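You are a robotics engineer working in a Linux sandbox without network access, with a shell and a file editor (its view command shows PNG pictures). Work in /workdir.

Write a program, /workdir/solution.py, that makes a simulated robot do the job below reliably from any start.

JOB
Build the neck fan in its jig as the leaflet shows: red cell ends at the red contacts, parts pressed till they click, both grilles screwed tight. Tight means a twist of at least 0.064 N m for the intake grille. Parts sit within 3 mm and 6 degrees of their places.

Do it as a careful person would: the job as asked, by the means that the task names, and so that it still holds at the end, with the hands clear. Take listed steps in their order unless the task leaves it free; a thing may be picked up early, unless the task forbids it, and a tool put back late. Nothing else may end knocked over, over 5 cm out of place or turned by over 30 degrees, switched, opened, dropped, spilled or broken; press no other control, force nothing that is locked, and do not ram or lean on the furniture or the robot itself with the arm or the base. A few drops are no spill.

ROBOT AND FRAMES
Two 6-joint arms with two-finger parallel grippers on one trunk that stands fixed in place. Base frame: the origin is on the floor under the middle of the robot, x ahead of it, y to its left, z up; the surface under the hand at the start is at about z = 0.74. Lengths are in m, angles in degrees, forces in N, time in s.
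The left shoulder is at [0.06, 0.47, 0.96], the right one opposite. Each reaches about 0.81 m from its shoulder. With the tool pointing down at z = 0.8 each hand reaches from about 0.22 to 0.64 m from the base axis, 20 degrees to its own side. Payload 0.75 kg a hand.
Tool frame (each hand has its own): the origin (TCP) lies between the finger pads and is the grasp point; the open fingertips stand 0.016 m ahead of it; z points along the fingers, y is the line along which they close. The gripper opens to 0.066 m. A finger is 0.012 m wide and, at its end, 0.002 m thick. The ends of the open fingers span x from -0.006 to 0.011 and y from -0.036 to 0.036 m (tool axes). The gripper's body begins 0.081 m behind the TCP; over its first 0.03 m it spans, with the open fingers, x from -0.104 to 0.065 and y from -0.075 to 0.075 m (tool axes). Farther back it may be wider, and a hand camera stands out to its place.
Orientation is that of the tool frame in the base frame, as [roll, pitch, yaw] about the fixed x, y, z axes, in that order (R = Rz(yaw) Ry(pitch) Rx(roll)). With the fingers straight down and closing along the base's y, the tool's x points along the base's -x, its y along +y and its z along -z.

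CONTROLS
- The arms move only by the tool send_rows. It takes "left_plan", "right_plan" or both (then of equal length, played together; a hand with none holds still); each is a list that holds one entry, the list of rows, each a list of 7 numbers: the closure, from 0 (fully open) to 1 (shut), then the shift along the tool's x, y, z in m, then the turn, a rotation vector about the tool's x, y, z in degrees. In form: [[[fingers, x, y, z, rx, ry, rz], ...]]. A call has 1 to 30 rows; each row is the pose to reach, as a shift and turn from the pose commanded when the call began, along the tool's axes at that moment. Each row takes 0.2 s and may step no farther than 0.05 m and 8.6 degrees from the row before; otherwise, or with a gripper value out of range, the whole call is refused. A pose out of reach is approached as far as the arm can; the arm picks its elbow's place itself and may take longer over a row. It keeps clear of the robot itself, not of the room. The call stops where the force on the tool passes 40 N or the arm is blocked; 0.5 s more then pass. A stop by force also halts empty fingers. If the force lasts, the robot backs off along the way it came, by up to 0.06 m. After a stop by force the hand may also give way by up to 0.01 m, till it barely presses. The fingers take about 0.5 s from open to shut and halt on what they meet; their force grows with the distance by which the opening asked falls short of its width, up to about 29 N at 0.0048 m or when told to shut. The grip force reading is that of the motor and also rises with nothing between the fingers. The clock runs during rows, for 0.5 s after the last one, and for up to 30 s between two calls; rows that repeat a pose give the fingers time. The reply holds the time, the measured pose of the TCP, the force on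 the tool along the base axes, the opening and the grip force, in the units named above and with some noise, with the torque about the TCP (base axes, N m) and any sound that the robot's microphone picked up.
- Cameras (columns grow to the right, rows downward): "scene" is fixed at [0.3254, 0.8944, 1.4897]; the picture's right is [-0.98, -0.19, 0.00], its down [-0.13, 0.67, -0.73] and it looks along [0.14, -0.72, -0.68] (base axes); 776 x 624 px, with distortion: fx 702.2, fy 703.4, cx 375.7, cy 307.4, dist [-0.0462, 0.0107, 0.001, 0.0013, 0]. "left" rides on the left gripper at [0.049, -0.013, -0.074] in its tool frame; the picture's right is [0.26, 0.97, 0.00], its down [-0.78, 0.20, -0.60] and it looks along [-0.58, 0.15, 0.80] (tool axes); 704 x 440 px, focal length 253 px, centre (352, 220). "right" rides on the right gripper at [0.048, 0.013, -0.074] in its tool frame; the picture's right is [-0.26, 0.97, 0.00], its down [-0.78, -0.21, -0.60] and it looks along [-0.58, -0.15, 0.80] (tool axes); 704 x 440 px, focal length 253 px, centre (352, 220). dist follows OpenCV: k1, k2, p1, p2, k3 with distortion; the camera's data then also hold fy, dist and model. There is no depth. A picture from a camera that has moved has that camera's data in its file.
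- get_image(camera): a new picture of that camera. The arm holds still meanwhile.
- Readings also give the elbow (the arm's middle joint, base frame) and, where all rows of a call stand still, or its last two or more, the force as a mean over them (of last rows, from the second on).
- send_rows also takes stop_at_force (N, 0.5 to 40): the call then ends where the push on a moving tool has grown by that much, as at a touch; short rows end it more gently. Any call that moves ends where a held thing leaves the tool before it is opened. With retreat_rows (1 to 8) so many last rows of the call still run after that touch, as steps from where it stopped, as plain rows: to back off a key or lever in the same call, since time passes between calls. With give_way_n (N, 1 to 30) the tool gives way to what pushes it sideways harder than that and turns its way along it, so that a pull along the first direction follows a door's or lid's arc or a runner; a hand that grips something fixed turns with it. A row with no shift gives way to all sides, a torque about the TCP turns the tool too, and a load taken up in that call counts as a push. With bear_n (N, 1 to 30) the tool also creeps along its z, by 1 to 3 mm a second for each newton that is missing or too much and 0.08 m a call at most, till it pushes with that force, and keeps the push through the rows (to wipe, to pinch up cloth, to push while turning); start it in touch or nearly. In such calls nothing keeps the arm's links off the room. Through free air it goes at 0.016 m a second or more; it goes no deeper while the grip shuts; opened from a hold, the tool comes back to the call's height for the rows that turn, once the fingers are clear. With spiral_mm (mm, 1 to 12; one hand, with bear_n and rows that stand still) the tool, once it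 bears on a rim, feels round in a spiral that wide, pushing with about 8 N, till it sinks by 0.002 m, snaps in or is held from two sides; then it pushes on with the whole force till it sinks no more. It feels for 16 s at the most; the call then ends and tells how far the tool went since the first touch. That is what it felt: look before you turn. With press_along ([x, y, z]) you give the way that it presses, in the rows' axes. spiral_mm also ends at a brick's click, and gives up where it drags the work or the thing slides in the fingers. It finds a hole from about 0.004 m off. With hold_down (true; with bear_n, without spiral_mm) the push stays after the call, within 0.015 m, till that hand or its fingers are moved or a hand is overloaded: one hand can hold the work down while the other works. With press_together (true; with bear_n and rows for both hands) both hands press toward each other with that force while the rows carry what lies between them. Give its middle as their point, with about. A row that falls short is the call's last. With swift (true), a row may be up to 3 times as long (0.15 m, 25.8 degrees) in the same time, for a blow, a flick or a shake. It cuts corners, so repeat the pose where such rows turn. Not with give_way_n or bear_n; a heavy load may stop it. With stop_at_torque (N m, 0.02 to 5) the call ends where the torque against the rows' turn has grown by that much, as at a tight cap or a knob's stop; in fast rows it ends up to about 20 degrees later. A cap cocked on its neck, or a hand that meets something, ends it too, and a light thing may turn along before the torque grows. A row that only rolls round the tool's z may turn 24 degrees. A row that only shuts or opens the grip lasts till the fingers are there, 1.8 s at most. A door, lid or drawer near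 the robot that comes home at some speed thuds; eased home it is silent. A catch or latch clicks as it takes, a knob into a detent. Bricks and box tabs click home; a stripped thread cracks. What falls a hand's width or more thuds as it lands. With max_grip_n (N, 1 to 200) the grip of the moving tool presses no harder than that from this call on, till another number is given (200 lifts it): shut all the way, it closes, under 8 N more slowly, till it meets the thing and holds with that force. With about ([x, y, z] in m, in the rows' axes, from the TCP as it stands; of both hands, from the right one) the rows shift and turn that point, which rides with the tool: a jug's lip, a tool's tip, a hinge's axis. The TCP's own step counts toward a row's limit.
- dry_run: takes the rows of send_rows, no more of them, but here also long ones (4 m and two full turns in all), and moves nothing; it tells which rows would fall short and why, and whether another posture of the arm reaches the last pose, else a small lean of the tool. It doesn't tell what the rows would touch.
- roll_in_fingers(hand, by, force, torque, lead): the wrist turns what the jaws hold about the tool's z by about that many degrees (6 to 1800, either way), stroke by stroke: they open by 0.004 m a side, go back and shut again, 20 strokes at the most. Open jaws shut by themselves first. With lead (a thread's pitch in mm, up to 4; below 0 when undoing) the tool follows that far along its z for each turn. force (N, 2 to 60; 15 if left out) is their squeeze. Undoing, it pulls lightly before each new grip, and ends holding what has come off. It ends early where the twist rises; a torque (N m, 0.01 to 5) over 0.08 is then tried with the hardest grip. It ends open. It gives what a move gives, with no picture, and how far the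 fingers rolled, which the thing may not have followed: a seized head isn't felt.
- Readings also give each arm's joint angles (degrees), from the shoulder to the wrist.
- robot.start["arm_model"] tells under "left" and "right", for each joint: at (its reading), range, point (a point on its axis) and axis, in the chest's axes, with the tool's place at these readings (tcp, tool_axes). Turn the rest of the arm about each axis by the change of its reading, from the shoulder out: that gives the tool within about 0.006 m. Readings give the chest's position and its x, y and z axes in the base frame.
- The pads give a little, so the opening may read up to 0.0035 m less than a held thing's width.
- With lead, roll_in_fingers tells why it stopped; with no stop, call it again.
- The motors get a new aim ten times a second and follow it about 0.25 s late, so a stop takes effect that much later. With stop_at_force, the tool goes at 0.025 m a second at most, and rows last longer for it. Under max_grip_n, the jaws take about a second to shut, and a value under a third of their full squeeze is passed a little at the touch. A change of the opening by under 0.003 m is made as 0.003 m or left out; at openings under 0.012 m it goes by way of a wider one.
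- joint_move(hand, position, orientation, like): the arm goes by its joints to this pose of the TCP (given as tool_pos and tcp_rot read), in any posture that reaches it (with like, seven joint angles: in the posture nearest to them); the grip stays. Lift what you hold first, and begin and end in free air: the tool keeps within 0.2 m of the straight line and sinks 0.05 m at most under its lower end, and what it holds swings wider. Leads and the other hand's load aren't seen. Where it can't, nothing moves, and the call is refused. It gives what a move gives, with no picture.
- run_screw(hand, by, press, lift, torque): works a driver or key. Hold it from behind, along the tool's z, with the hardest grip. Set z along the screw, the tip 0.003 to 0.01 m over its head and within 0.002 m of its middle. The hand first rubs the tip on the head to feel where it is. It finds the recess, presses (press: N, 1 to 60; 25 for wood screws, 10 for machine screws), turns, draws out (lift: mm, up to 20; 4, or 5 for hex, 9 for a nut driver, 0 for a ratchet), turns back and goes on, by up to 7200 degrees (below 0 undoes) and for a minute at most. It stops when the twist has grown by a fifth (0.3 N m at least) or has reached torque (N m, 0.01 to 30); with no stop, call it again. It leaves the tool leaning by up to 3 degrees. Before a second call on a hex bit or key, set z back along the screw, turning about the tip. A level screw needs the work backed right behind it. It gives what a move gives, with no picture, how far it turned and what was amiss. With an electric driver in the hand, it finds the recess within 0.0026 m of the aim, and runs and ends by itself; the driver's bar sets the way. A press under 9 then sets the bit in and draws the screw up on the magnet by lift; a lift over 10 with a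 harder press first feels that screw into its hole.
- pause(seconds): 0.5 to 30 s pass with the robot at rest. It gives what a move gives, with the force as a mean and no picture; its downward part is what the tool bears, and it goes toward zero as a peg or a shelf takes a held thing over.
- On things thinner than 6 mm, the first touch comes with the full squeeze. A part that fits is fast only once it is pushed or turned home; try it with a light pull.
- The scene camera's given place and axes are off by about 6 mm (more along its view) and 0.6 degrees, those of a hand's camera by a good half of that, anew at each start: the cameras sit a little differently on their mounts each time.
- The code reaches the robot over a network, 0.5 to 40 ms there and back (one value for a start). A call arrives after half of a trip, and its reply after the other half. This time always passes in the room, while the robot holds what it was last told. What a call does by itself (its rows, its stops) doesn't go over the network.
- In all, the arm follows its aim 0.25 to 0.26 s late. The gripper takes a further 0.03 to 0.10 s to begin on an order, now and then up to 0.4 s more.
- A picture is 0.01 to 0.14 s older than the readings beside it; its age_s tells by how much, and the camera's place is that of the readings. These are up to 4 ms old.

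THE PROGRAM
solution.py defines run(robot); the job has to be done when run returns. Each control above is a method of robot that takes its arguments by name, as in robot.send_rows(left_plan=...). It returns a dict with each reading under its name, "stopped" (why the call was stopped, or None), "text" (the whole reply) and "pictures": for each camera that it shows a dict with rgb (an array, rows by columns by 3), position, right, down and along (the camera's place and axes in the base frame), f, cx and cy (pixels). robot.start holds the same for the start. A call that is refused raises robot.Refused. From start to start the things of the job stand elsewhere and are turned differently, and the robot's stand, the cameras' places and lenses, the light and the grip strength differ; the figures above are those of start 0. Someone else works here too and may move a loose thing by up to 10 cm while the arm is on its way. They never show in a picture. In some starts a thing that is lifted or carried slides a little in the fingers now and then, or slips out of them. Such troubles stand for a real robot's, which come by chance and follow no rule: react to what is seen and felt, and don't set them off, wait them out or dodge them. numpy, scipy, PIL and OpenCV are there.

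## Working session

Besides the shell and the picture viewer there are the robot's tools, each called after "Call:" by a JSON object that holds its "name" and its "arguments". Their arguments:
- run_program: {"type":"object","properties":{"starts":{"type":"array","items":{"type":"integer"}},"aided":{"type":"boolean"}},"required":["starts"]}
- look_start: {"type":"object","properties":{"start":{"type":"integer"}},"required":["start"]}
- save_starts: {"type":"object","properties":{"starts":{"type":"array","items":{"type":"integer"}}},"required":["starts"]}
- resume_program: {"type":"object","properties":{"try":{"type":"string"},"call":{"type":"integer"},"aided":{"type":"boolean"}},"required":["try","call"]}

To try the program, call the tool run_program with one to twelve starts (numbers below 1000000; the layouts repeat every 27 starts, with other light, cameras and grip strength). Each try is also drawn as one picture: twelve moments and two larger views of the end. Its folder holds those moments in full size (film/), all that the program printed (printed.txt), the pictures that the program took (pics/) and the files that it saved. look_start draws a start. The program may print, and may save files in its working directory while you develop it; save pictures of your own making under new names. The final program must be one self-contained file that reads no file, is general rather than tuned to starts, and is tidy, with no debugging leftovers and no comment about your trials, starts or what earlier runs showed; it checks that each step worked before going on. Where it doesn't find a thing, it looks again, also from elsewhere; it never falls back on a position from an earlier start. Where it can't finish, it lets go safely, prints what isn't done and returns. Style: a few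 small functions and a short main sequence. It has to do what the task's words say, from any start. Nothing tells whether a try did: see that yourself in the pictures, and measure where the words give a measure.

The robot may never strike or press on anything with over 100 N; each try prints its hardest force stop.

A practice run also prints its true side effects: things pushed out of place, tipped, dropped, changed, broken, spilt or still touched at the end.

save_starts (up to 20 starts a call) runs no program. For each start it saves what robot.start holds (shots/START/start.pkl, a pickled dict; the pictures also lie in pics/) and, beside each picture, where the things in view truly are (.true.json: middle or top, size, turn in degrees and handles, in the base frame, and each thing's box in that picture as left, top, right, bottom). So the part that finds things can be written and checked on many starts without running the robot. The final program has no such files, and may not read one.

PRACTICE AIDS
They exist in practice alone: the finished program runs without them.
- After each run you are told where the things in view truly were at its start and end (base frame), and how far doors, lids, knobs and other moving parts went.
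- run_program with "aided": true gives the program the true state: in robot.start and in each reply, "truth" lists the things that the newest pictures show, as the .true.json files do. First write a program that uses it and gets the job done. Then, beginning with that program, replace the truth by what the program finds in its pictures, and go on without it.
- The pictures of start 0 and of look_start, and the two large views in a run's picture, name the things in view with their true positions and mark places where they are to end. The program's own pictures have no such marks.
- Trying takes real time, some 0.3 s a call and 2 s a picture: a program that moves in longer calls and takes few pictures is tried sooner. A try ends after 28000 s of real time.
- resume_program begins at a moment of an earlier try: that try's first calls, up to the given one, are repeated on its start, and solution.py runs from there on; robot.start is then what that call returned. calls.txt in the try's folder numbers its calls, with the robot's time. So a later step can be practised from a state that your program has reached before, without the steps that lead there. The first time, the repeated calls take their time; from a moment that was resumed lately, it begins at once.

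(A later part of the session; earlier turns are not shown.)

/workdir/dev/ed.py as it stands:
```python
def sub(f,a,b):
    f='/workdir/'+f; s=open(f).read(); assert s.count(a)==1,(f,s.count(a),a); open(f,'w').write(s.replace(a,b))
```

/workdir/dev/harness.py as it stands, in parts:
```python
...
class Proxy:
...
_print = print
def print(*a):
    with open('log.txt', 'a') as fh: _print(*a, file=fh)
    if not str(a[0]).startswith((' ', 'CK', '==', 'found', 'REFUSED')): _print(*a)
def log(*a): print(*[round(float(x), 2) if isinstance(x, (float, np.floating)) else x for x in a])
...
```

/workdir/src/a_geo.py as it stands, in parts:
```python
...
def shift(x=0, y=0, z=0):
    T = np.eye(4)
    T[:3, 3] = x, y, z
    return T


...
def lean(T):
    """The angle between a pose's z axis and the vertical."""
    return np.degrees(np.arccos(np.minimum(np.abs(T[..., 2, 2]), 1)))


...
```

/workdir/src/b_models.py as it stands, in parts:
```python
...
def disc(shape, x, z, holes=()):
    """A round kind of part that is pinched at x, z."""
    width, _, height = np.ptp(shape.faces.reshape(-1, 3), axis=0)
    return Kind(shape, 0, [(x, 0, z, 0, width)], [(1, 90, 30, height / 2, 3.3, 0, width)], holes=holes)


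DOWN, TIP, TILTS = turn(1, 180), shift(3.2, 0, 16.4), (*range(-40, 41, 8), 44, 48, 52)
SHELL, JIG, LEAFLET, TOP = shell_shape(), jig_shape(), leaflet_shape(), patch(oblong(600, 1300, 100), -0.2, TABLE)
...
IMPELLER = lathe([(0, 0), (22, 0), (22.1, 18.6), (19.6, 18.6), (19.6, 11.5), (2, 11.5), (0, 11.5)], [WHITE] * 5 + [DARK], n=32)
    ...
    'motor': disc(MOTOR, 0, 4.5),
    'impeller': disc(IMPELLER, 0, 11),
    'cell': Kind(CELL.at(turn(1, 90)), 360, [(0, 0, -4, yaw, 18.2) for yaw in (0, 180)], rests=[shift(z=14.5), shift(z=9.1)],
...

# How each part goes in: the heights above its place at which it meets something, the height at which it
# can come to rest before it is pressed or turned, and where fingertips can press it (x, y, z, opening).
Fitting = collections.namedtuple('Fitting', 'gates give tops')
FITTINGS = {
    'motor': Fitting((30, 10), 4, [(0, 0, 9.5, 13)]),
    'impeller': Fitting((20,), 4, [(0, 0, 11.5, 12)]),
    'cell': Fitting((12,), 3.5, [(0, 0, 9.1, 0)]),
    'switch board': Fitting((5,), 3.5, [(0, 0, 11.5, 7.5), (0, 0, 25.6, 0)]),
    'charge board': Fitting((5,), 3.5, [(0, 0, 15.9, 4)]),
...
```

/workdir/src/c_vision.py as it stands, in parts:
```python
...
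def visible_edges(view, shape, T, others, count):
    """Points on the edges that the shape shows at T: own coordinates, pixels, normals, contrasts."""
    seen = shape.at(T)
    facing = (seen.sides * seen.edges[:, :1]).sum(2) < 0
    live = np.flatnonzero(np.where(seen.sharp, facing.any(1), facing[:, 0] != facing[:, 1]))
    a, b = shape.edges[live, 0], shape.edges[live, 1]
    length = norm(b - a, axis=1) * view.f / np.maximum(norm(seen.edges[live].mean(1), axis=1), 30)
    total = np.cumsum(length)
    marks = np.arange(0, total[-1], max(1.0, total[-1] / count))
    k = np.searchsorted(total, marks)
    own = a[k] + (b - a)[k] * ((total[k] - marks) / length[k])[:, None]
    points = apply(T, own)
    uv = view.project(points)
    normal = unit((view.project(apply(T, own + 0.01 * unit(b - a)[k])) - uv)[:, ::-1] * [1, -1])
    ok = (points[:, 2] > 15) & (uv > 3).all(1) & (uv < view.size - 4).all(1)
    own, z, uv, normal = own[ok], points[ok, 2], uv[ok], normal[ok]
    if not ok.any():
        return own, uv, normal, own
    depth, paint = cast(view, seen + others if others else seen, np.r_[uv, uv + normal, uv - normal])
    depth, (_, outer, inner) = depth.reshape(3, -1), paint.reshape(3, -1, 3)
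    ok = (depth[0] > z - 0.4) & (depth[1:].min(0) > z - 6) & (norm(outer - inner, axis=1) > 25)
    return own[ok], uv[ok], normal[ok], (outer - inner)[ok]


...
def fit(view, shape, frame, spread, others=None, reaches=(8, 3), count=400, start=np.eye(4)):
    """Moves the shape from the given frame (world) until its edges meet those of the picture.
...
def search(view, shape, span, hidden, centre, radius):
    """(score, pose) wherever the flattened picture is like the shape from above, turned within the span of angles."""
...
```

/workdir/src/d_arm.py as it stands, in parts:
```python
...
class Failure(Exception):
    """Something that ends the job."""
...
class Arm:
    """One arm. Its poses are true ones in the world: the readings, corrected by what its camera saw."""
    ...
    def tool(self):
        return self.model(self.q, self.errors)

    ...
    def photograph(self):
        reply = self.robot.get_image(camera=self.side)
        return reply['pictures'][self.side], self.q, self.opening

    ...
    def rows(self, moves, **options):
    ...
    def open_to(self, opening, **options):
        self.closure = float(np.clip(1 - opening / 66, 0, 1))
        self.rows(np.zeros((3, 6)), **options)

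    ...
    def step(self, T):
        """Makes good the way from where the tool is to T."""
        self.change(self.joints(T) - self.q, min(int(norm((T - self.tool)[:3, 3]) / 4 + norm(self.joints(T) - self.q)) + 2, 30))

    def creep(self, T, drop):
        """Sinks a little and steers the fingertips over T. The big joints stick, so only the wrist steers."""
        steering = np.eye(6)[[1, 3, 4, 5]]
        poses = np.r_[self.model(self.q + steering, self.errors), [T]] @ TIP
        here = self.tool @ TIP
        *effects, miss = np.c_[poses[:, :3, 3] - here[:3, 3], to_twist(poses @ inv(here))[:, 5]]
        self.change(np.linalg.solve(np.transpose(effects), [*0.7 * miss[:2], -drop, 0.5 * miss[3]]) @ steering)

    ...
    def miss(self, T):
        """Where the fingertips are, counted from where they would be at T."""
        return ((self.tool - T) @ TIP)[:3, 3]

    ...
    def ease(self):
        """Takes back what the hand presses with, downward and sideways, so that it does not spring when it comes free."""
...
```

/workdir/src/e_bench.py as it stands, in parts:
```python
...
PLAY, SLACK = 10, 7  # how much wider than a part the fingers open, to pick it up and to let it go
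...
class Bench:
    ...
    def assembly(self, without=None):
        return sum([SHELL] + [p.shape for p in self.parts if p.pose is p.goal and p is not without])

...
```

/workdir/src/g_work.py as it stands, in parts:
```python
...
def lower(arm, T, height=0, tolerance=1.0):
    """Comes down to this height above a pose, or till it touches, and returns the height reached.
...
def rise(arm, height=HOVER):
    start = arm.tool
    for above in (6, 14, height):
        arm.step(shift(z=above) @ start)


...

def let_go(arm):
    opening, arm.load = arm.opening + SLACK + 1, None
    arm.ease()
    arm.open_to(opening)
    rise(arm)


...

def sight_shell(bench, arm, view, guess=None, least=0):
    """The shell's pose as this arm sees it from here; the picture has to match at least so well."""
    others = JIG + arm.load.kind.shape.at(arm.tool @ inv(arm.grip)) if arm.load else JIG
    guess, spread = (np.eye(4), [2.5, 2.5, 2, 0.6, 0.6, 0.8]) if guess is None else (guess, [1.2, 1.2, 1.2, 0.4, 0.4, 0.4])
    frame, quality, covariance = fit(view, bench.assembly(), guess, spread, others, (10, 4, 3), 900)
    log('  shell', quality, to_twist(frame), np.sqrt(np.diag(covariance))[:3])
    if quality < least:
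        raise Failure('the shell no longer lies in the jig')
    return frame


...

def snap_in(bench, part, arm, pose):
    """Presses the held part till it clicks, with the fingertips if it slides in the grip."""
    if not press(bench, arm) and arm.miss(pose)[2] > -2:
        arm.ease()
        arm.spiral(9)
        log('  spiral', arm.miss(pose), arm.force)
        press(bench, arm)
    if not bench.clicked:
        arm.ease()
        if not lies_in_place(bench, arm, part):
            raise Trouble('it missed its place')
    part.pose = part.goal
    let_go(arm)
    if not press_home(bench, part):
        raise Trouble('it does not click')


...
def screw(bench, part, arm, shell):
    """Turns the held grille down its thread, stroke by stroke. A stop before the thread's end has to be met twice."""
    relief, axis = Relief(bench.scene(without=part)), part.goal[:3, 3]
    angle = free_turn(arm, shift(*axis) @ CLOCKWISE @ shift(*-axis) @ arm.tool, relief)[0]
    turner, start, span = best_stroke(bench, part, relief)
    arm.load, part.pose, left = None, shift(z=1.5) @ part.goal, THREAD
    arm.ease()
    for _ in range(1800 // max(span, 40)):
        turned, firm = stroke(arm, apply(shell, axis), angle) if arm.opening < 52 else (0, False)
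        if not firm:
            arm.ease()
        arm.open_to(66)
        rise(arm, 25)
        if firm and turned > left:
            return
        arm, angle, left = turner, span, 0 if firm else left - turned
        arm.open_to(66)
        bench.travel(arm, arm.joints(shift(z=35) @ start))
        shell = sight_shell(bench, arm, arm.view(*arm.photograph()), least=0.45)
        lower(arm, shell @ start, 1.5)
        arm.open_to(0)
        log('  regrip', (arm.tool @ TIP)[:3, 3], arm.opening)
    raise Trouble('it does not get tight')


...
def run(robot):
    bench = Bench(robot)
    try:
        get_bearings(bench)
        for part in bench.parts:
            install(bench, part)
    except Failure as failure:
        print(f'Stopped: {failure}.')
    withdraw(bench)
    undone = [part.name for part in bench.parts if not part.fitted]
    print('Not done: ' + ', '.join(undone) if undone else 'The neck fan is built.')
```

```bash
cd /workdir; cat dev/mont.py; cat dev/build.py; cat dev/empty.py; cat dev/final.py; cat dev/rp.py; python dev/mont.py v/a.png 2 1 0 runs/058_start210/pics/1242_right.png runs/058_start210/pics/1211_right.png runs/058_start210/pics/1184_right.png runs/058_start210/pics/1149_right.png
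```

```text
import sys
from PIL import Image, ImageDraw
# mont.py out cols scale rot files...
out,cols,sc,rot=sys.argv[1],int(sys.argv[2]),float(sys.argv[3]),int(sys.argv[4])
fs=sys.argv[5:]
ims=[Image.open(f).convert('RGB').rotate(rot,expand=True) for f in fs]
ims=[i.resize((int(i.width*sc),int(i.height*sc)),Image.LANCZOS) for i in ims]
w=max(i.width for i in ims);h=max(i.height for i in ims)
M=Image.new('RGB',(cols*w,-(-len(ims)//cols)*h))
for k,i in enumerate(ims):
    ImageDraw.Draw(i).text((3,3),fs[k].split('/')[-1],fill=(255,255,0))
    M.paste(i,((k%cols)*w,(k//cols)*h))
M.save(out)
"""build.py experiment.py [steps run@call ...]"""
import sys,glob,base64
s=''.join(open(f).read() for f in sorted(glob.glob('/workdir/src/[a-y]_*.py')))
s+=open('/workdir/dev/harness.py').read()
B=[]
for a in sys.argv[3:]:
    run,n=a.split('@'); f=glob.glob(f'/workdir/runs/*{run}/ck_*_{n}.pkl')[-1]; print(f); B.append((int(n),base64.b64encode(open(f,'rb').read())))
s+=f'\nBLOBS={B!r}\nMORE={int(sys.argv[2]) if B else 0}\n'
s+=open(sys.argv[1]).read()
compile(s,'solution.py','exec'); open('/workdir/solution.py','w').write(s)

"""Writes solution.py without the development lines, and lists unused names."""
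import ast, glob, re, sys
s = ''.join(open(f).read() for f in sorted(glob.glob('/workdir/src/[a-y]_*.py')))
s = ''.join(l for l in s.splitlines(True) if not re.match(r'\s*(log|snap|checkpoint)\(', l) and not l.rstrip().endswith('#dev'))
for a, b in [("""    frame, quality, covariance = fit(view, bench.assembly(), guess, spread, others, (10, 4, 3), 900)
""", """    frame, quality, _ = fit(view, bench.assembly(), guess, spread, others, (10, 4, 3), 900)
"""), ("""    shell = sight_shell(bench, arm, view, shell)
    return shell
""", """    return sight_shell(bench, arm, view, shell)
""")]:
    assert s.count(a) == 1, a
    s = s.replace(a, b)
tree = ast.parse(s)
names = [n for n in ast.walk(tree) if isinstance(n, ast.Name)]
loaded = {n.id for n in names if isinstance(n.ctx, ast.Load)} | {n.attr for n in ast.walk(tree) if isinstance(n, ast.Attribute) and isinstance(n.ctx, ast.Load)}
for f in ast.walk(tree):
    if isinstance(f, ast.FunctionDef):
        N = [n for n in ast.walk(f) if isinstance(n, ast.Name)]
        un = ({n.id for n in N if isinstance(n.ctx, ast.Store)} | {a.arg for a in f.args.args}) - {n.id for n in N if isinstance(n.ctx, ast.Load)} - {'_', 'self'}
        if un: print('unused in', f.name, un)
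        if f.name not in loaded and not f.name.startswith('__') and f.name != 'run': print('never called', f.name)
    if isinstance(f, ast.Attribute) and isinstance(f.ctx, ast.Store) and f.attr not in loaded: print('attribute never read', f.attr)
print('unused globals', {n.id for st in tree.body if isinstance(st, ast.Assign) for t in st.targets for n in ast.walk(t) if isinstance(n, ast.Name)} - loaded)
import builtins
defined = {n.id for n in names if isinstance(n.ctx, ast.Store)} | {n.name for n in ast.walk(tree) if isinstance(n, (ast.FunctionDef, ast.ClassDef, ast.ExceptHandler))} | {n.arg for n in ast.walk(tree) if isinstance(n, ast.arg)} | {n.asname or n.name for n in ast.walk(tree) if isinstance(n, ast.alias)} | set(dir(builtins))
print('undefined', {n.id for n in names} - defined)
print(len(s.splitlines()), 'lines; longest', sorted((len(l), k + 1) for k, l in enumerate(s.splitlines()))[-12:])
open('/workdir/solution.py', 'w').write(s)
import sys,re
d,a,b=sys.argv[1],int(sys.argv[2]),int(sys.argv[3]); side=sys.argv[4] if len(sys.argv)>4 else 'left'
for l in open(f'/workdir/runs/{d}/replies.txt'):
    n=int(l.split()[0][1:])
    if a<=n<=b:
        P=[p.strip() for p in l.split('|')]
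        keep=[P[0][:90]]+[p.replace(side+'_','').replace('tool_pos: ','').replace('tcp_rot: ','').replace('gripper_width','w').replace('finger_force','g').replace('joint angles','q').replace('force','f').replace('moment','m') for p in P[1:] if p and not p.startswith(('chest','left joints','right joints','stops so','pictures',{'left':'right_','right':'left_'}[side],side+'_elbow',side+'_mean'))]
        print(' '.join(keep)[:330])
```

View /workdir/v/a.png

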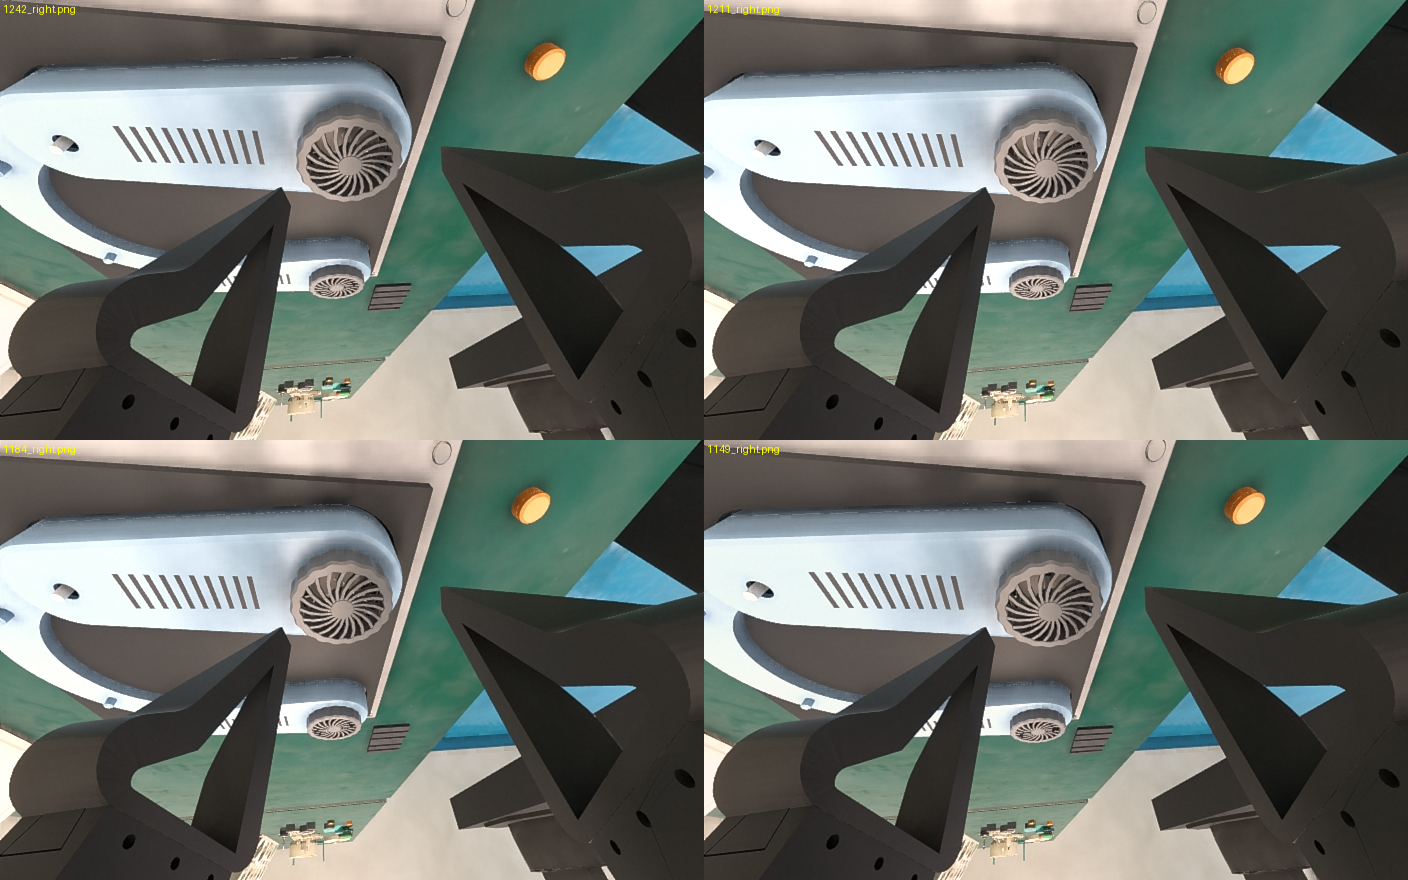

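```bash
cd /workdir; cat dev/harness.py; python dev/mont.py v/b.png 2 1 0 runs/058_start211/pics/405_left.png runs/058_start211/pics/418_left.png runs/058_start211/pics/428_left.png runs/058_start211/pics/467_left.png; sed -n 355,380p runs/058_start211/calls.txt
```

```text
# ================= development harness
import pickle as _pk, base64 as _b64, zlib as _zl, time as _tm, io as _io
np.set_printoptions(precision=2, suppress=True, linewidth=170)
class Proxy:
    def __init__(s, r, n=0): s.r, s.n, s.start, s.Refused = r, n, r.start, r.Refused
    def __getattr__(s, k):
        f = getattr(s.r, k)
        def g(**kw):
            out = f(**kw); s.n += 1; s.last = out
            for l in out.get('text', '').split('\n'):
                if 'heard' in l and k != 'get_image': print('    [', s.n, l, ']')
            if out.get('stopped') and 'stop_at_torque' not in kw and 'spiral_mm' not in kw: print('    [', s.n, 'STOPPED', str(out['stopped'])[:200], ']')
            with open('replies.txt', 'a') as fh:
                fh.write(f"#{s.n} {k} {[(a, b) for a, b in kw.items() if 'plan' not in a and a != 'like']} " + out.get('text', '').replace('\n', ' | ') + '\n')
            if k == 'get_image':
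                with open('truth.txt', 'a') as fh: fh.write(repr((s.n, kw['camera'], out.get('truth'))) + '\n')
            return out
        return g
class _P(_pk.Pickler):
    def persistent_id(s, o):
        if isinstance(o, Proxy): return 'robot'
        if isinstance(o, Kind): return 'K' + [n for n in KINDS if KINDS[n] is o][0]
        pass
        if isinstance(o, type) and o.__name__ in ('Bench', 'Arm', 'Part', 'Shape', 'View'): return 'C' + o.__name__
def checkpoint(bench, tag):
    r = bench.arms[0].robot
    for a in bench.arms: a.reply = {k: v for k, v in a.reply.items() if k not in ('pictures', 'arm_model')}
    f = _io.BytesIO(); _P(f).dump(bench)
    open(f'ck_{tag}_{r.n}.pkl', 'wb').write(_zl.compress(f.getvalue())); print('CK', tag, r.n)
def restore(robot, blob):
    class U(_pk.Unpickler):
        def persistent_load(s, i): return robot if i == 'robot' else itertools.cycle([(60, -90), (-50, 80), (70, 70), (-40, -80)]) if i == 'cycle' else KINDS[i[1:]] if i[0] == 'K' else globals()[i[1:]]
    b = U(_io.BytesIO(_zl.decompress(_b64.b64decode(blob)))).load()
    b.gap = 0
    for a in b.arms:
        q = a.q; a.sounds = collections.Counter(); load, a.load = a.load, None; a.read(robot.start); a.load = load; b.gap += np.abs(a.q - q).max()
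    if not hasattr(b, 'sounds'): b.sounds = collections.Counter(snap=sum(p.fitted and p.name != 'grille' for p in b.parts))
    for a in b.arms: a.sounds = b.sounds
    for p, st in zip(b.parts, STEPS):
        if not p.fitted: p.goal = shift(*st[1:])
        p.__dict__.setdefault('decoys', []); p.__dict__.setdefault('searches', 0)
    return b
_shots = []
def snap(view, shapes, at, r=70, z=3, text=''):
    c = view.project(apply(inv(view.pose), np.array(at, float)))
    M = np.float32([[z, 0, z * (r - c[0])], [0, z, z * (r - c[1])]])
    img = cv2.warpAffine(np.clip(view.rgb, 0, 255).astype(np.uint8), M, (2 * r * z, 2 * r * z), flags=cv2.INTER_CUBIC)
    for k, S in enumerate(shapes):
        oth = sum([view.hand] + [O.at(inv(view.pose)) for O in shapes if O is not S])
        for p in visible_edges(view, S, inv(view.pose), oth, 1200)[1]: cv2.circle(img, tuple(np.int32(np.round(M @ [*p, 1]))), 0, [(255, 0, 255), (255, 255, 0), (0, 255, 255)][k], -1)
    cv2.putText(img, f'{len(_shots)} {text}', (3, 14), 0, .5, (255, 255, 255)); print('    snap', len(_shots)); _shots.append(1)
    cv2.imwrite(f'snap_{len(_shots) - 1:03d}.png', img[:, :, ::-1])
_print = print
def print(*a):
    with open('log.txt', 'a') as fh: _print(*a, file=fh)
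    if not str(a[0]).startswith((' ', 'CK', '==', 'found', 'REFUSED')): _print(*a)
def log(*a): print(*[round(float(x), 2) if isinstance(x, (float, np.floating)) else x for x in a])
def said(arm):
    return ' | '.join(l for l in arm.reply['text'].split('\n') if not l.startswith(('left_', 'right_', 'chest', 'left joints', 'right joints')))
_run=run
def run(robot):
    robot = Proxy(robot, 0); t0 = _tm.time(); c0 = _tm.process_time()
    if not BLOBS: _run(robot)
    else:
        robot.n, bench = min(((n, restore(robot, blob)) for n, blob in BLOBS), key=lambda x: x[1].gap); print('resumed', robot.n, bench.gap)
        try:
            for part in [p for p in bench.parts if not p.fitted][:MORE]: install(bench, part)
        except Trouble as trouble: print('Stopped', trouble)
        withdraw(bench); print('undone', [p.name for p in bench.parts if not p.fitted])
    print('wall %.0f cpu %.0f' % (_tm.time() - t0, _tm.process_time() - c0))
def checkviews(bench, part, views):
    r = bench.arms[0].robot
    for a in bench.arms: a.reply = {k: v for k, v in a.reply.items() if k not in ('pictures', 'arm_model')}
    vs = []
    for v in views:
        w = View.__new__(View); w.__dict__ = dict(v.__dict__); w.rgb = np.clip(v.rgb, 0, 255).astype(np.uint8); vs.append(w)
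    f = _io.BytesIO(); _P(f).dump((bench, bench.parts.index(part), vs))
    open(f'hv_{r.n}.pkl', 'wb').write(_zl.compress(f.getvalue()))
355 462.7 s joint_move
356 462.7 s get_image
357 465.1 s send_rows
358 467.0 s send_rows
359 468.3 s send_rows
360 469.2 s send_rows
361 470.2 s send_rows
362 471.1 s send_rows
363 472.0 s send_rows
364 472.9 s send_rows
365 472.9 s get_image
366 473.9 s send_rows
367 474.8 s send_rows
368 475.7 s send_rows
369 476.7 s send_rows
370 477.6 s send_rows
371 478.5 s send_rows
372 479.8 s send_rows
373 481.1 s send_rows
374 483.1 s send_rows
375 488.6 s send_rows
376 489.6 s joint_move
377 489.6 s get_image
378 492.0 s send_rows
379 492.9 s send_rows
380 493.8 s send_rows
```

View /workdir/v/b.png

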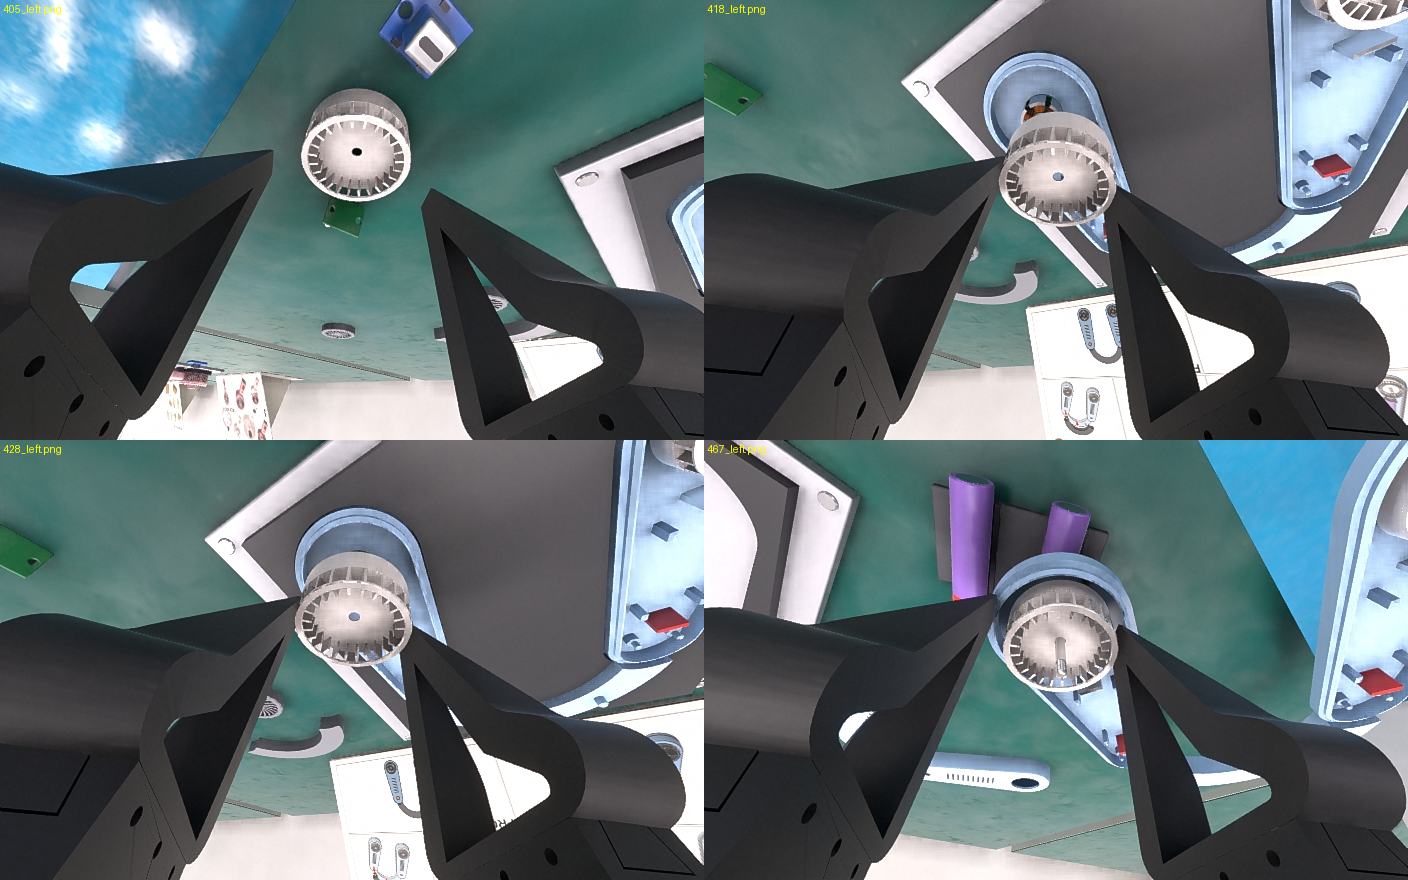

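```bash
cd /workdir; cat runs/058_start211/pics/428_left.json; echo; cat runs/058_start211/pics/467_left.json; python dev/mont.py v/a.png 2 1 0 runs/058_start211/film/08_465s.png runs/058_start211/film/09_577s.png
```

```text
{"position": [0.4611, 0.0876, 0.8687], "right": [0.4957, 0.8678, -0.0335], "down": [0.5754, -0.2993, 0.7612], "along": [0.6505, -0.3966, -0.6477], "f": 253.0, "cx": 352.0, "cy": 220.0, "age_s": 0.094}
{"position": [0.3874, 0.2981, 0.8834], "right": [-0.6768, 0.7361, -0.0041], "down": [0.5297, 0.4909, 0.6917], "along": [0.5112, 0.466, -0.7222], "f": 253.0, "cx": 352.0, "cy": 220.0, "age_s": 0.096}
```

```bash
cd /workdir/dev; cat > exp211.py <<'EOF'
def run(robot):
    robot = Proxy(robot, 0)
    arm = Arm(robot, 'left', collections.Counter())
    arm.closure = 1.0
    def show(tag):
        _print(tag, 'pos', (arm.tool @ TIP)[:3, 3], 'lean', round(float(lean(arm.tool)), 1), 'w', arm.opening, 'g', arm.reply['left_finger_force'], 'f', arm.force, 'm', arm.moment)
    show('start'); _print(arm.reply['text'])
    w = arm.opening
    arm.photograph()
    arm.open_to(w + 8); show('open8'); _print(arm.reply['text'])
    arm.rows(np.zeros((3, 6))); show('wait')
    arm.photograph()
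    arm.open_to(w + 4.5); show('open4.5')
    arm.rows(np.zeros((3, 6))); show('wait')
    arm.photograph()
    start = arm.tool
    for above in (6, 14, 40):
        arm.step(shift(z=above) @ start); show(f'up{above}'); arm.photograph()
EOF
python build.py exp211.py
```

```text
(no output)
```

Call:
{"name": "resume_program", "arguments": {"try": "058_start211", "call": 416, "aided": true}}

```text
start 211: the program ran to its end; ended at 540 s after 13 calls; force stops 0; side effects: none; picture: runs/059_start211/film.png
truly, at the start (base frame, m): blower motor middle [0.433, 0.111, 0.745], turned 93.0 degrees; white impeller middle [0.516, -0.15, 0.749], turned -147.0 degrees; purple cell middle [0.432, 0.337, 0.754], turned -62.0 degrees; charge board middle [0.384, -0.017, 0.748], turned 8.0 degrees; socket cover middle [0.62, 0.31, 0.749], turned -90.0 degrees; intake grille middle [0.598, -0.1, 0.745], turned 172.0 degrees; blower motor middle [0.464, -0.046, 0.745], turned -80.0 degrees; white impeller middle [0.6, -0.032, 0.749], turned 86.0 degrees; purple cell middle [0.452, 0.298, 0.754], turned -62.0 degrees; switch board middle [0.426, -0.108, 0.746], turned 12.0 degrees; button cover middle [0.689, 0.447, 0.749], turned -152.0 degrees; intake grille middle [0.601, -0.303, 0.745], turned -173.0 degrees; orange button middle [0.399, 0.07, 0.745], turned 152.0 degrees; neck pad middle [0.69, -0.117, 0.747], turned -85.0 degrees; cell cradle middle [0.442, 0.319, 0.744], turned -62.0 degrees; neck fan shell middle [0.603, 0.12, 0.765], turned -90.0 degrees
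truly, at the end (base frame, m): white impeller middle [0.52, 0.054, 0.762], turned -126.0 degrees; purple cell middle [0.432, 0.337, 0.754], turned -62.0 degrees; charge board middle [0.384, -0.017, 0.748], turned 8.0 degrees; socket cover middle [0.62, 0.31, 0.749], turned -90.0 degrees; intake grille middle [0.598, -0.1, 0.745], turned 172.0 degrees; white impeller middle [0.52, 0.186, 0.762], turned 27.0 degrees; purple cell middle [0.452, 0.298, 0.754], turned -62.0 degrees; switch board middle [0.426, -0.108, 0.746], turned 12.0 degrees; button cover middle [0.689, 0.447, 0.749], turned -152.0 degrees; intake grille middle [0.601, -0.303, 0.745], turned -173.0 degrees; orange button middle [0.399, 0.07, 0.745], turned 152.0 degrees; neck pad middle [0.69, -0.117, 0.747], turned -85.0 degrees; neck fan shell middle [0.604, 0.12, 0.765], turned -90.0 degrees; cell cradle middle [0.442, 0.319, 0.744], turned -62.0 degrees; leaflet middle [0.861, 0.08, 0.873], turned -90.0 degrees
start pos [99.86 -8.06 23.  ] lean 12.7 w 42.8 g 32.6 f [ 1.  -0.7  1.5] m [-0.21 -0.17 -0.06]
t: 528.4
left_tool_pos: [0.5192, 0.0519, 0.7797]
left_tcp_rot: [178.3, 12.6, 136.2]
left_force: [1.0, -0.7, 1.5]
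left_moment: [-0.21, -0.17, -0.06]
left_gripper_width: 0.0428
left_finger_force: 32.6
left_joint angles: [42.8, 59.9, 0.0, 46.4, -1.7, 61.1, -0.2]
left_elbow: [0.272, 0.273, 1.0591]
right_tool_pos: [0.3449, -0.3939, 0.9829]
right_tcp_rot: [-179.6, -1.1, -179.8]
right_force: [1.1, 0.2, -0.2]
right_moment: [0.0, 0.01, -0.02]
right_gripper_width: 0.0506
right_finger_force: 0.1
right_joint angles: [15.0, -9.2, 0.0, 115.3, -0.1, 75.1, 14.8]
right_elbow: [0.07, -0.467, 1.266]
left joints allow a turn about the tool's z of: [170.0, -170.0]
chest position: [0.0002, -0.0, 0.9601]
chest axes: [[1.0, 0.0, -0.0001], [0.0, 1.0, 0.0001], [0.0001, -0.0001, 1.0]]
open8 pos [94.57 -6.36 18.9 ] lean 11.5 w 50.8 g 0.8 f [ 1.9 -3.2  4.4] m [ 0.    0.12 -0.01]
t: 529.8
left_tool_pos: [0.5142, 0.0534, 0.7756]
left_tcp_rot: [178.5, 11.4, 136.2]
left_force: [1.9, -3.2, 4.4]
left_mean force: [0.86, -1.02, 3.38]
left_moment: [0.0, 0.12, -0.01]
left_gripper_width: 0.0508
left_finger_force: 0.8
left_joint angles: [42.9, 60.1, 0.0, 46.6, -1.5, 61.9, -0.2]
left_elbow: [0.2721, 0.2731, 1.0579]
right_tool_pos: [0.3449, -0.3939, 0.9829]
right_tcp_rot: [-179.6, -1.1, -179.8]
right_force: [0.6, -0.5, 0.7]
right_mean force: [0.52, 0.35, -0.12]
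right_moment: [-0.02, 0.01, 0.04]
right_gripper_width: 0.0506
right_finger_force: 0.0
right_joint angles: [15.0, -9.3, 0.0, 115.3, -0.1, 75.1, 14.8]
right_elbow: [0.07, -0.467, 1.266]
left joints allow a turn about the tool's z of: [170.0, -170.0]
chest position: [0.0, 0.0001, 0.9601]
chest axes: [[1.0, 0.0, 0.0001], [0.0, 1.0, 0.0], [-0.0001, 0.0, 1.0]]
wait pos [94.23 -5.72 18.  ] lean 11.3 w 50.8 g 0.6 f [ 0.9 -2.4  2.4] m [ 0.    0.08 -0.02]
open4.5 pos [93.93 -5.72 18.  ] lean 11.3 w 49.9 g 7.5 f [-3.   2.6  2. ] m [-0.1  -0.06 -0.02]
wait pos [93.93 -5.72 18.  ] lean 11.3 w 49.9 g 7.5 f [-2.8  2.9  2.7] m [-0.11 -0.03 -0.01]
up6 pos [92.8 -4.7 19. ] lean 10.7 w 49.2 g 4.5 f [ 1.4 -1.6 -0.9] m [-0.09  0.18  0.02]
up14 pos [92.33 -3.62 20.6 ] lean 10.8 w 47.800000000000004 g 0.0 f [10.9 -9.8 -4.6] m [-0.11  0.06 -0.03]
up40 pos [91.22 -2.82 55.1 ] lean 10.3 w 47.800000000000004 g 0.1 f [ 3.9 -3.6 -2.6] m [-0.03 -0.01  0.03]
```

```bash
cd /workdir; cat > /tmp/rel.py <<'EOF'
import re,glob,sys,numpy as np
from scipy.spatial.transform import Rotation as R
np.set_printoptions(precision=1,suppress=True,linewidth=200)
def g(l,k):
    m=re.search(k+r': (\[[^\]]*\]|[-\d.]+)',l); return np.array(eval(m.group(1))) if m else None
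rows=[]
for f in sorted(glob.glob('runs/054_start*/replies.txt')):
    L=[l for l in open(f) if 'left_tool_pos' in l]
    for i in range(1,len(L)-4):
        for s in('left','right'):
            a,b=L[i-1],L[i]
            wa,wb=g(a,s+'_gripper_width')*1000,g(b,s+'_gripper_width')*1000
            if g(a,s+'_finger_force')>15 and 6.5<wb-wa<9.5 and float(sys.argv[1])<wa<float(sys.argv[2]):
                def tip(l):
                    M=R.from_euler('xyz',g(l,s+'_tcp_rot'),degrees=True).as_matrix(); return g(l,s+'_tool_pos')*1000+M@[3.2,0,16.4],M
                p0,M=tip(a)
                ex=np.cross(M[:,1],[0,0,1]); ey=M[:,1]
                d=[np.array([(tip(L[i+k])[0]-p0)@ex,(tip(L[i+k])[0]-p0)@ey,(tip(L[i+k])[0]-p0)[2]]) for k in range(4)]
                print(f[9:17],L[i].split()[0],s[0],'w',round(wa,1),round(wb,1),'z',round(p0[2]-740,1),'F',g(a,s+'_force'),'M',g(a,s+'_moment')*10,*d)
EOF
python /tmp/rel.py 40 44.5
```

```text
start117 #269 r w 41.6 49.6 z 11.3 F [1.  1.4 4.5] M [1.1 0.4 0.3] [ 0.8  4.  -3.4] [ 1.   5.5 -3.5] [ 1.4 10.1 -1.9] [ 0.6  5.5 61.4]
start117 #341 l w 42.6 50.6 z 20.5 F [ 1.6 -0.3  5.7] M [-0.9  3.7 -0.1] [ 0.3  0.5 -0. ] [-1.6  0.3  0.2] [-4.4  0.1  4.8] [-1.7  2.  62.4]
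start117 #399 r w 42.4 50.4 z 24.3 F [-0.8 -0.6  5.9] M [-2.   2.  -0.4] [1.9 0.3 0.2] [0.8 0.1 0.7] [-2.2 -0.2  0.2] [ 2.4 -2.6 69.7]
start134 #247 r w 42.1 49.9 z 10.6 F [0.9 2.5 4.6] M [-1.4  2.   0.3] [-0.  -0.1 -0.4] [-1.9  1.5 -0.5] [-4.5  3.9  0.6] [ 2.3 -7.5 69.6]
start134 #316 l w 42.1 49.9 z 19.6 F [ 3.  -3.1  3.1] M [-0.1  0.7  0.1] [-0.9 -0.1 -0.6] [-4.3 -0.3 -0.2] [-6.6 -0.3  4. ] [-1.5  4.4 64.4]
start134 #376 r w 42.5 50.3 z 24.2 F [-1.6 -3.5  4.2] M [ 1.1  0.7 -0.6] [-1.3 -0.6 -1.9] [-2.2 -0.7 -2.3] [-9.1  0.3 -2.2] [-2.3 -6.5 61.2]
start164 #262 r w 42.9 51.0 z 9.0 F [1.1 1.7 5.7] M [ 1.5 -0.2 -0.2] [-2.2 -0.2 -2.2] [-5.8 -0.4 -2.7] [-7.6 -0.7 -0.4] [-5.5 -2.8 61.2]
start164 #328 l w 41.1 49.2 z 22.4 F [-1.4  0.   6. ] M [-1.2 -0.8  0.5] [-2.6  0.1 -3.1] [-5.5  0.  -2.7] [-9.1  1.1  2. ] [-2.6  3.2 63. ]
start164 #394 r w 40.8 48.9 z 21.7 F [ 0.6 -0.2 -0.1] M [ 1.4 -2.  -0.2] [-0.8 -0.5  0.2] [-2.3 -2.5 -0. ] [-3.4 -3.9  3.8] [-0.7 -2.9 63.9]
start183 #240 r w 42.0 50.0 z 14.2 F [-0.6 -1.9  3.9] M [ 1.5 -0.8 -0.3] [-0.7 -1.8 -2.4] [-2.4 -5.1 -3.8] [-4.2 -6.9 -0.4] [-0.3  2.1 63.1]
start183 #299 l w 42.8 50.8 z 22.8 F [-3.8  2.4  4.4] M [-1.3 -0.6  0.2] [-0.6  0.5 -1.4] [-2.7  0.5 -1.3] [-5.6 -0.4  2.1] [-3.6  3.3 60.1]
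start183 #363 r w 42.0 50.0 z 31.0 F [-1.9 -3.6  1.3] M [0.9 1.2 0. ] [ 1.  -0.5 -1.4] [-0.7 -0.7 -2. ] [-3.5  0.5  1.8] [ 1.   2.9 65.2]
start184 #251 r w 40.8 49.0 z 9.8 F [-1.3 -3.8  3.7] M [ 1.7 -1.4  0.3] [ 0.2  2.2 -2.2] [ 0.6  3.7 -3.4] [2.3 6.7 1.3] [ 1.   3.6 59.5]
start184 #321 l w 42.8 50.7 z 22.7 F [ 2.6 -0.9  3.1] M [ 0.2 -0.2  0.2] [-0.8  0.3 -0.3] [-4.7  0.3 -0.2] [-6.6  0.9  3.1] [-1.2  1.6 64.5]
start184 #368 r w 42.5 50.7 z 9.1 F [-1.3 -1.6  3.1] M [-0.8  0.6 -0.5] [ 0.3 -0.1 -0. ] [-1.4 -0.6 -0.1] [-5.2 -0.1  5.3] [ 0.4  2.  64.1]
start184 #433 l w 40.8 49.0 z 21.1 F [-2.2  2.6  3. ] M [0.3 0.3 0.5] [ 1.1 -0.   0.4] [ 0.2  0.1 -0.1] [-5.6 -0.5  2.1] [ 2.2  0.2 67. ]
start185 #256 l w 42.9 50.9 z 21.6 F [-2.3  1.1  0.3] M [-0.2  0.6 -0.4] [0.7 0.9 0.3] [-1.   0.8  0.6] [-0.5  0.3 11.5] [-2.6 -3.5 63.1]
start185 #297 r w 42.4 50.3 z 11.9 F [-0.4 -1.9  3.2] M [ 0.2 -1.  -0.4] [-0.   0.3 -0.1] [-2.  0.  0.] [-4.3 -0.   3.5] [-3.5  0.3 63.9]
start185 #361 l w 41.0 49.0 z 25.0 F [ 2.3 -2.4  6.2] M [ 0.7 -0.1  0.4] [-2.  -0.  -1.6] [-5.3 -0.1 -2.2] [-7.  -0.6  3.6] [-4.1 -5.2 61.7]
start186 #294 l w 40.7 48.7 z 24.6 F [-1.2  1.5  3.7] M [-0.1 -0.2 -0.2] [ 0.4 -0.1 -0.1] [-1.7  0.3 -0.1] [-4.9  0.1  6.1] [-1.5 -5.1 66. ]
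start186 #335 r w 42.2 50.2 z 8.6 F [ 0.2 -1.2  5.8] M [1.9 0.4 0. ] [-2.6  0.4 -3.2] [-5.8  0.4 -3.3] [-7.1  0.3  1.1] [-6.3 -2.1 59.9]
start186 #393 l w 42.6 50.6 z 24.1 F [ 1.7 -2.   5.4] M [-1.7  0.  -0.5] [-4.8  0.7 -2.8] [-5.6  0.8 -2.6] [-9.9  0.8  0.4] [-6.4 -4.7 60.3]
start187 #257 r w 40.8 48.8 z 24.9 F [0.8 1.6 5.1] M [ 0.2  0.1 -0.1] [ 0.  -0.7 -1.9] [ 0.7  1.1 -2. ] [2.1 5.1 0.3] [-0.4  0.2 64.2]
start187 #311 r w 42.8 50.7 z 23.2 F [-2.9 -1.8  5. ] M [-0.2 -2.1 -0.8] [-1.5  0.4 -2.7] [-3.8  0.8 -2.5] [-5.5  0.5  4. ] [-2.9 -1.9 61.1]
start188 #226 r w 42.7 50.6 z 10.3 F [-0.4 -0.5  6.8] M [ 1.8 -1.5  0.2] [-1.6  1.7 -3.6] [-4.5  3.9 -5.1] [-6.4  5.3 -0.2] [-3.3 -1.1 58.4]
start188 #290 l w 41.8 49.7 z 21.7 F [1.  0.5 3.5] M [-0.5 -1.1 -0.1] [-1.  -0.9 -0.9] [-3.8 -1.3 -0.8] [-5.7  0.1  4.8] [-3.   4.7 63.2]
start188 #353 r w 41.0 49.2 z 24.7 F [-1.3 -1.   0.7] M [ 2.2 -3.1 -1.3] [-6.1  1.2 -4.4] [-8.6  1.5 -4.5] [-11.1   2.   -3.8] [-7.1 -2.1 59.8]
start189 #338 l w 41.8 49.7 z 22.7 F [-0.7  0.3  4.7] M [-1.  -1.3  0.4] [0.  0.1 0. ] [-3.8  0.2 -0.6] [-4.3  0.4  5.9] [-2.2  0.3 63.6]
start189 #397 l w 41.8 49.7 z 21.7 F [ 0.8 -1.3  4. ] M [-0.1  0.3 -0.2] [ 0.   0.4 -0. ] [-3.4  1.7 -0.4] [-5.2  2.9  2.6] [-0.6  0.9 62.9]
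start190 #224 r w 42.6 50.5 z 12.7 F [ 0.  -0.4  3.1] M [-1.6  1.   0.2] [ 1.6 -0.1 -0.1] [-0.6 -0.1  0. ] [-3.3  0.1  6.9] [-0.2  4.3 64.1]
start190 #321 l w 40.9 48.8 z 21.9 F [1.4 0.1 6.1] M [-1.5 -0.4 -1.1] [-1.5  0.  -2.7] [-2.8  0.3 -2.6] [-7.8 -1.2  1.4] [-4.2 -1.3 58.9]
start190 #382 r w 40.9 48.8 z 25.5 F [-0.8 -0.8  6.7] M [-0.1 -0.4  0. ] [-1.2  0.  -2.9] [-3.4 -0.1 -3.1] [-4.4 -0.3  1.2] [-3.3  3.5 60.7]
start191 #278 r w 42.0 50.0 z 11.0 F [-1.2 -3.5  4.9] M [1.6 1.  0.2] [-2.5 -0.8 -3.3] [-4.9 -0.9 -3. ] [-5.5 -0.6  1.5] [-4.7 -2.8 59. ]
start191 #334 l w 41.3 49.3 z 21.7 F [-1.4  0.9  6.1] M [-0.7 -1.6  0.8] [-1.8  1.5 -3.7] [-3.9  1.7 -3.9] [-8.4  1.9  2.7] [-3.2  3.1 60.3]
start191 #408 r w 42.7 50.8 z 23.3 F [-1.9 -4.   0.4] M [ 3.  -1.2 -0.2] [-1.5 -0.7 -0.2] [-3.  -2.5  0.1] [-4.6 -4.3  0.9] [-3.2 -4.8 65.7]
```

```bash
cd /workdir; cp -r src /tmp/src_bak9; cat dev/ed.py; cat > /tmp/e1.py <<'EOF'
import sys; sys.path.insert(0,'/workdir/dev')
from ed import sub
sub('src/c_vision.py', """    total = np.cumsum(length)
    marks = np.arange(0, total[-1], max(1.0, total[-1] / count))
""", """    total, marks = np.cumsum(length), np.linspace(0, length.sum(), int(min(length.sum(), count)), endpoint=False)
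""")
sub('src/b_models.py', "'impeller': disc(IMPELLER, 0, 11),", "'impeller': disc(IMPELLER, 0, 12),")
sub('src/b_models.py', """# How each part goes in: the heights above its place at which it meets something, the height at which it
# can come to rest before it is pressed or turned, and where fingertips can press it (x, y, z, opening).
Fitting = collections.namedtuple('Fitting', 'gates give tops')
""", """# How each part goes in: the heights above its place at which it meets something, the height at which it can come to rest
# before it is pressed or turned, where fingertips can press it (x, y, z, opening), and how wide the fingers have room to open.
Fitting = collections.namedtuple('Fitting', 'gates give tops room', defaults=[66])
""")
sub('src/b_models.py', "'impeller': Fitting((20,), 4, [(0, 0, 11.5, 12)]),", "'impeller': Fitting((20,), 4, [(0, 0, 11.5, 12)], 48.5),")
sub('src/g_work.py', """def let_go(arm):
    opening, arm.load = arm.opening + SLACK + 1, None
    arm.ease()
    arm.open_to(opening)
    rise(arm)
""", """def let_go(arm, room=66):
    \"\"\"Opens the fingers a little, and steers them straight up till they are clear.\"\"\"
    opening, arm.load = min(arm.opening + SLACK + 1, room), None
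    arm.ease()
    start = arm.tool
    arm.open_to(opening)
    trace = [np.round(arm.miss(start), 1)]  #dev
    for _ in range(10):
        if arm.miss(start)[2] < 8:
            arm.creep(start, -4)
            trace.append(np.round(arm.miss(start), 1))  #dev
    log('  out', (start @ TIP)[2, 3], arm.opening, *trace)
    rise(arm)
""")
sub('src/g_work.py', '''def sight_shell(bench, arm, view, guess=None, least=0):
    """The shell's pose as this arm sees it from here; the picture has to match at least so well."""
''', '''def sight_shell(bench, arm, view, guess=None):
    """The shell's pose as this arm sees it from here."""
''')
sub('src/g_work.py', """    if quality < least:
        raise Failure('the shell no longer lies in the jig')
""", "")
sub('src/g_work.py', ", least=0.45)", ")")
sub('src/g_work.py', '''def snap_in(bench, part, arm, pose):
''', '''def release(bench, part, arm):
    """Lets go of a part in its place. If the shell comes up on the fingers, it is set back and they open less."""
    start, room = arm.tool, FITTINGS[part.name].room
    for _ in range(2):
        let_go(arm, room)
        view = arm.view(*arm.photograph())
        lying, hanging = (fit(view, bench.assembly(), frame, [3, 3, 3, 1.5, 1.5, 1.5], others, (12, 4, 3), 600)[1]
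                          for frame, others in ((np.eye(4), JIG), (arm.tool @ inv(start), None)))
        log('  release', lying, hanging)
        if hanging < max(lying + 0.1, 0.5):
            return
        lower(arm, start, 0)
        room = arm.opening - 3.5
    raise Failure('the shell clings to the fingers')


def snap_in(bench, part, arm, pose):
''')
sub('src/g_work.py', """    part.pose = part.goal
    let_go(arm)
""", """    part.pose = part.goal
    release(bench, part, arm)
""")
sub('src/g_work.py', "angle) if arm.opening < 52 else (0, False)", "angle) if 40 < arm.opening < 52 else (0, False)")
sub('src/g_work.py', "    except Failure as failure:\n", "    except Exception as failure:\n")
EOF
python /tmp/e1.py; grep -h "regrip" runs/054_start*/log.txt | awk '{print int($NF)}' | sort -n | uniq -c; ls runs/054_start188/ck_* runs/054_start186/ck_*| tr '\n' ' '; grep -h -A1 "^  ease" runs/054_start*/log.txt | grep "^  shell" | awk '{print $2}' | sort -n | head -20 | tr '\n' ' '
```

```text
def sub(f,a,b):
    f='/workdir/'+f; s=open(f).read(); assert s.count(a)==1,(f,s.count(a),a); open(f,'w').write(s.replace(a,b))
     50 45
     89 46
      1 47
      1 51
runs/054_start186/ck_00_63.pkl runs/054_start186/ck_01_130.pkl runs/054_start186/ck_01_170.pkl runs/054_start186/ck_02_239.pkl runs/054_start186/ck_03_297.pkl runs/054_start186/ck_03_338.pkl runs/054_start186/ck_04_396.pkl runs/054_start186/ck_05_441.pkl runs/054_start186/ck_06_491.pkl runs/054_start186/ck_06_538.pkl runs/054_start186/ck_07_598.pkl runs/054_start186/ck_08_662.pkl runs/054_start186/ck_09_721.pkl runs/054_start186/ck_10_776.pkl runs/054_start186/ck_10_822.pkl runs/054_start186/ck_11_990.pkl runs/054_start186/ck_12_1206.pkl runs/054_start186/ck_12_1247.pkl runs/054_start186/ck_13_1310.pkl runs/054_start186/ck_13_1351.pkl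 runs/054_start188/ck_00_56.pkl runs/054_start188/ck_01_123.pkl runs/054_start188/ck_02_190.pkl runs/054_start188/ck_02_229.pkl runs/054_start188/ck_03_293.pkl runs/054_start188/ck_04_356.pkl runs/054_start188/ck_05_402.pkl runs/054_start188/ck_06_448.pkl runs/054_start188/ck_06_488.pkl runs/054_start188/ck_06_530.pkl runs/054_start188/ck_07_594.pkl runs/054_start188/ck_08_643.pkl runs/054_start188/ck_09_698.pkl runs/054_start188/ck_10_746.pkl runs/054_start188/ck_10_791.pkl runs/054_start188/ck_11_974.pkl runs/054_start188/ck_12_1165.pkl runs/054_start188/ck_12_1217.pkl runs/054_start188/ck_13_1286.pkl 0.54 0.58 0.59 0.6 0.62 0.64 0.65 0.66 0.66 0.68 0.68 0.68 0.69 0.69 0.69 0.7 0.7 0.7 0.7 0.7 
```

```bash
cd /workdir/dev; cat > expw.py <<'EOF'
_let_go=let_go
_once=[]
def let_go(arm, room=66):
    if room < 66 and not _once:
        _once.append(1)
        arm.load=None; arm.ease(); start=arm.tool
        arm.open_to(47.5)
        log('  forced', lower(arm, start, 17.0-(start@TIP)[2,3], 1), (arm.tool@TIP)[:3,3])
        arm.open_to(53); log('  forced open', arm.opening, (arm.tool@TIP)[:3,3])
        rise(arm)
    else: _let_go(arm, room)
EOF
python build.py expw.py 11 054_start188@293
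```

```text
/workdir/runs/054_start188/ck_03_293.pkl
```

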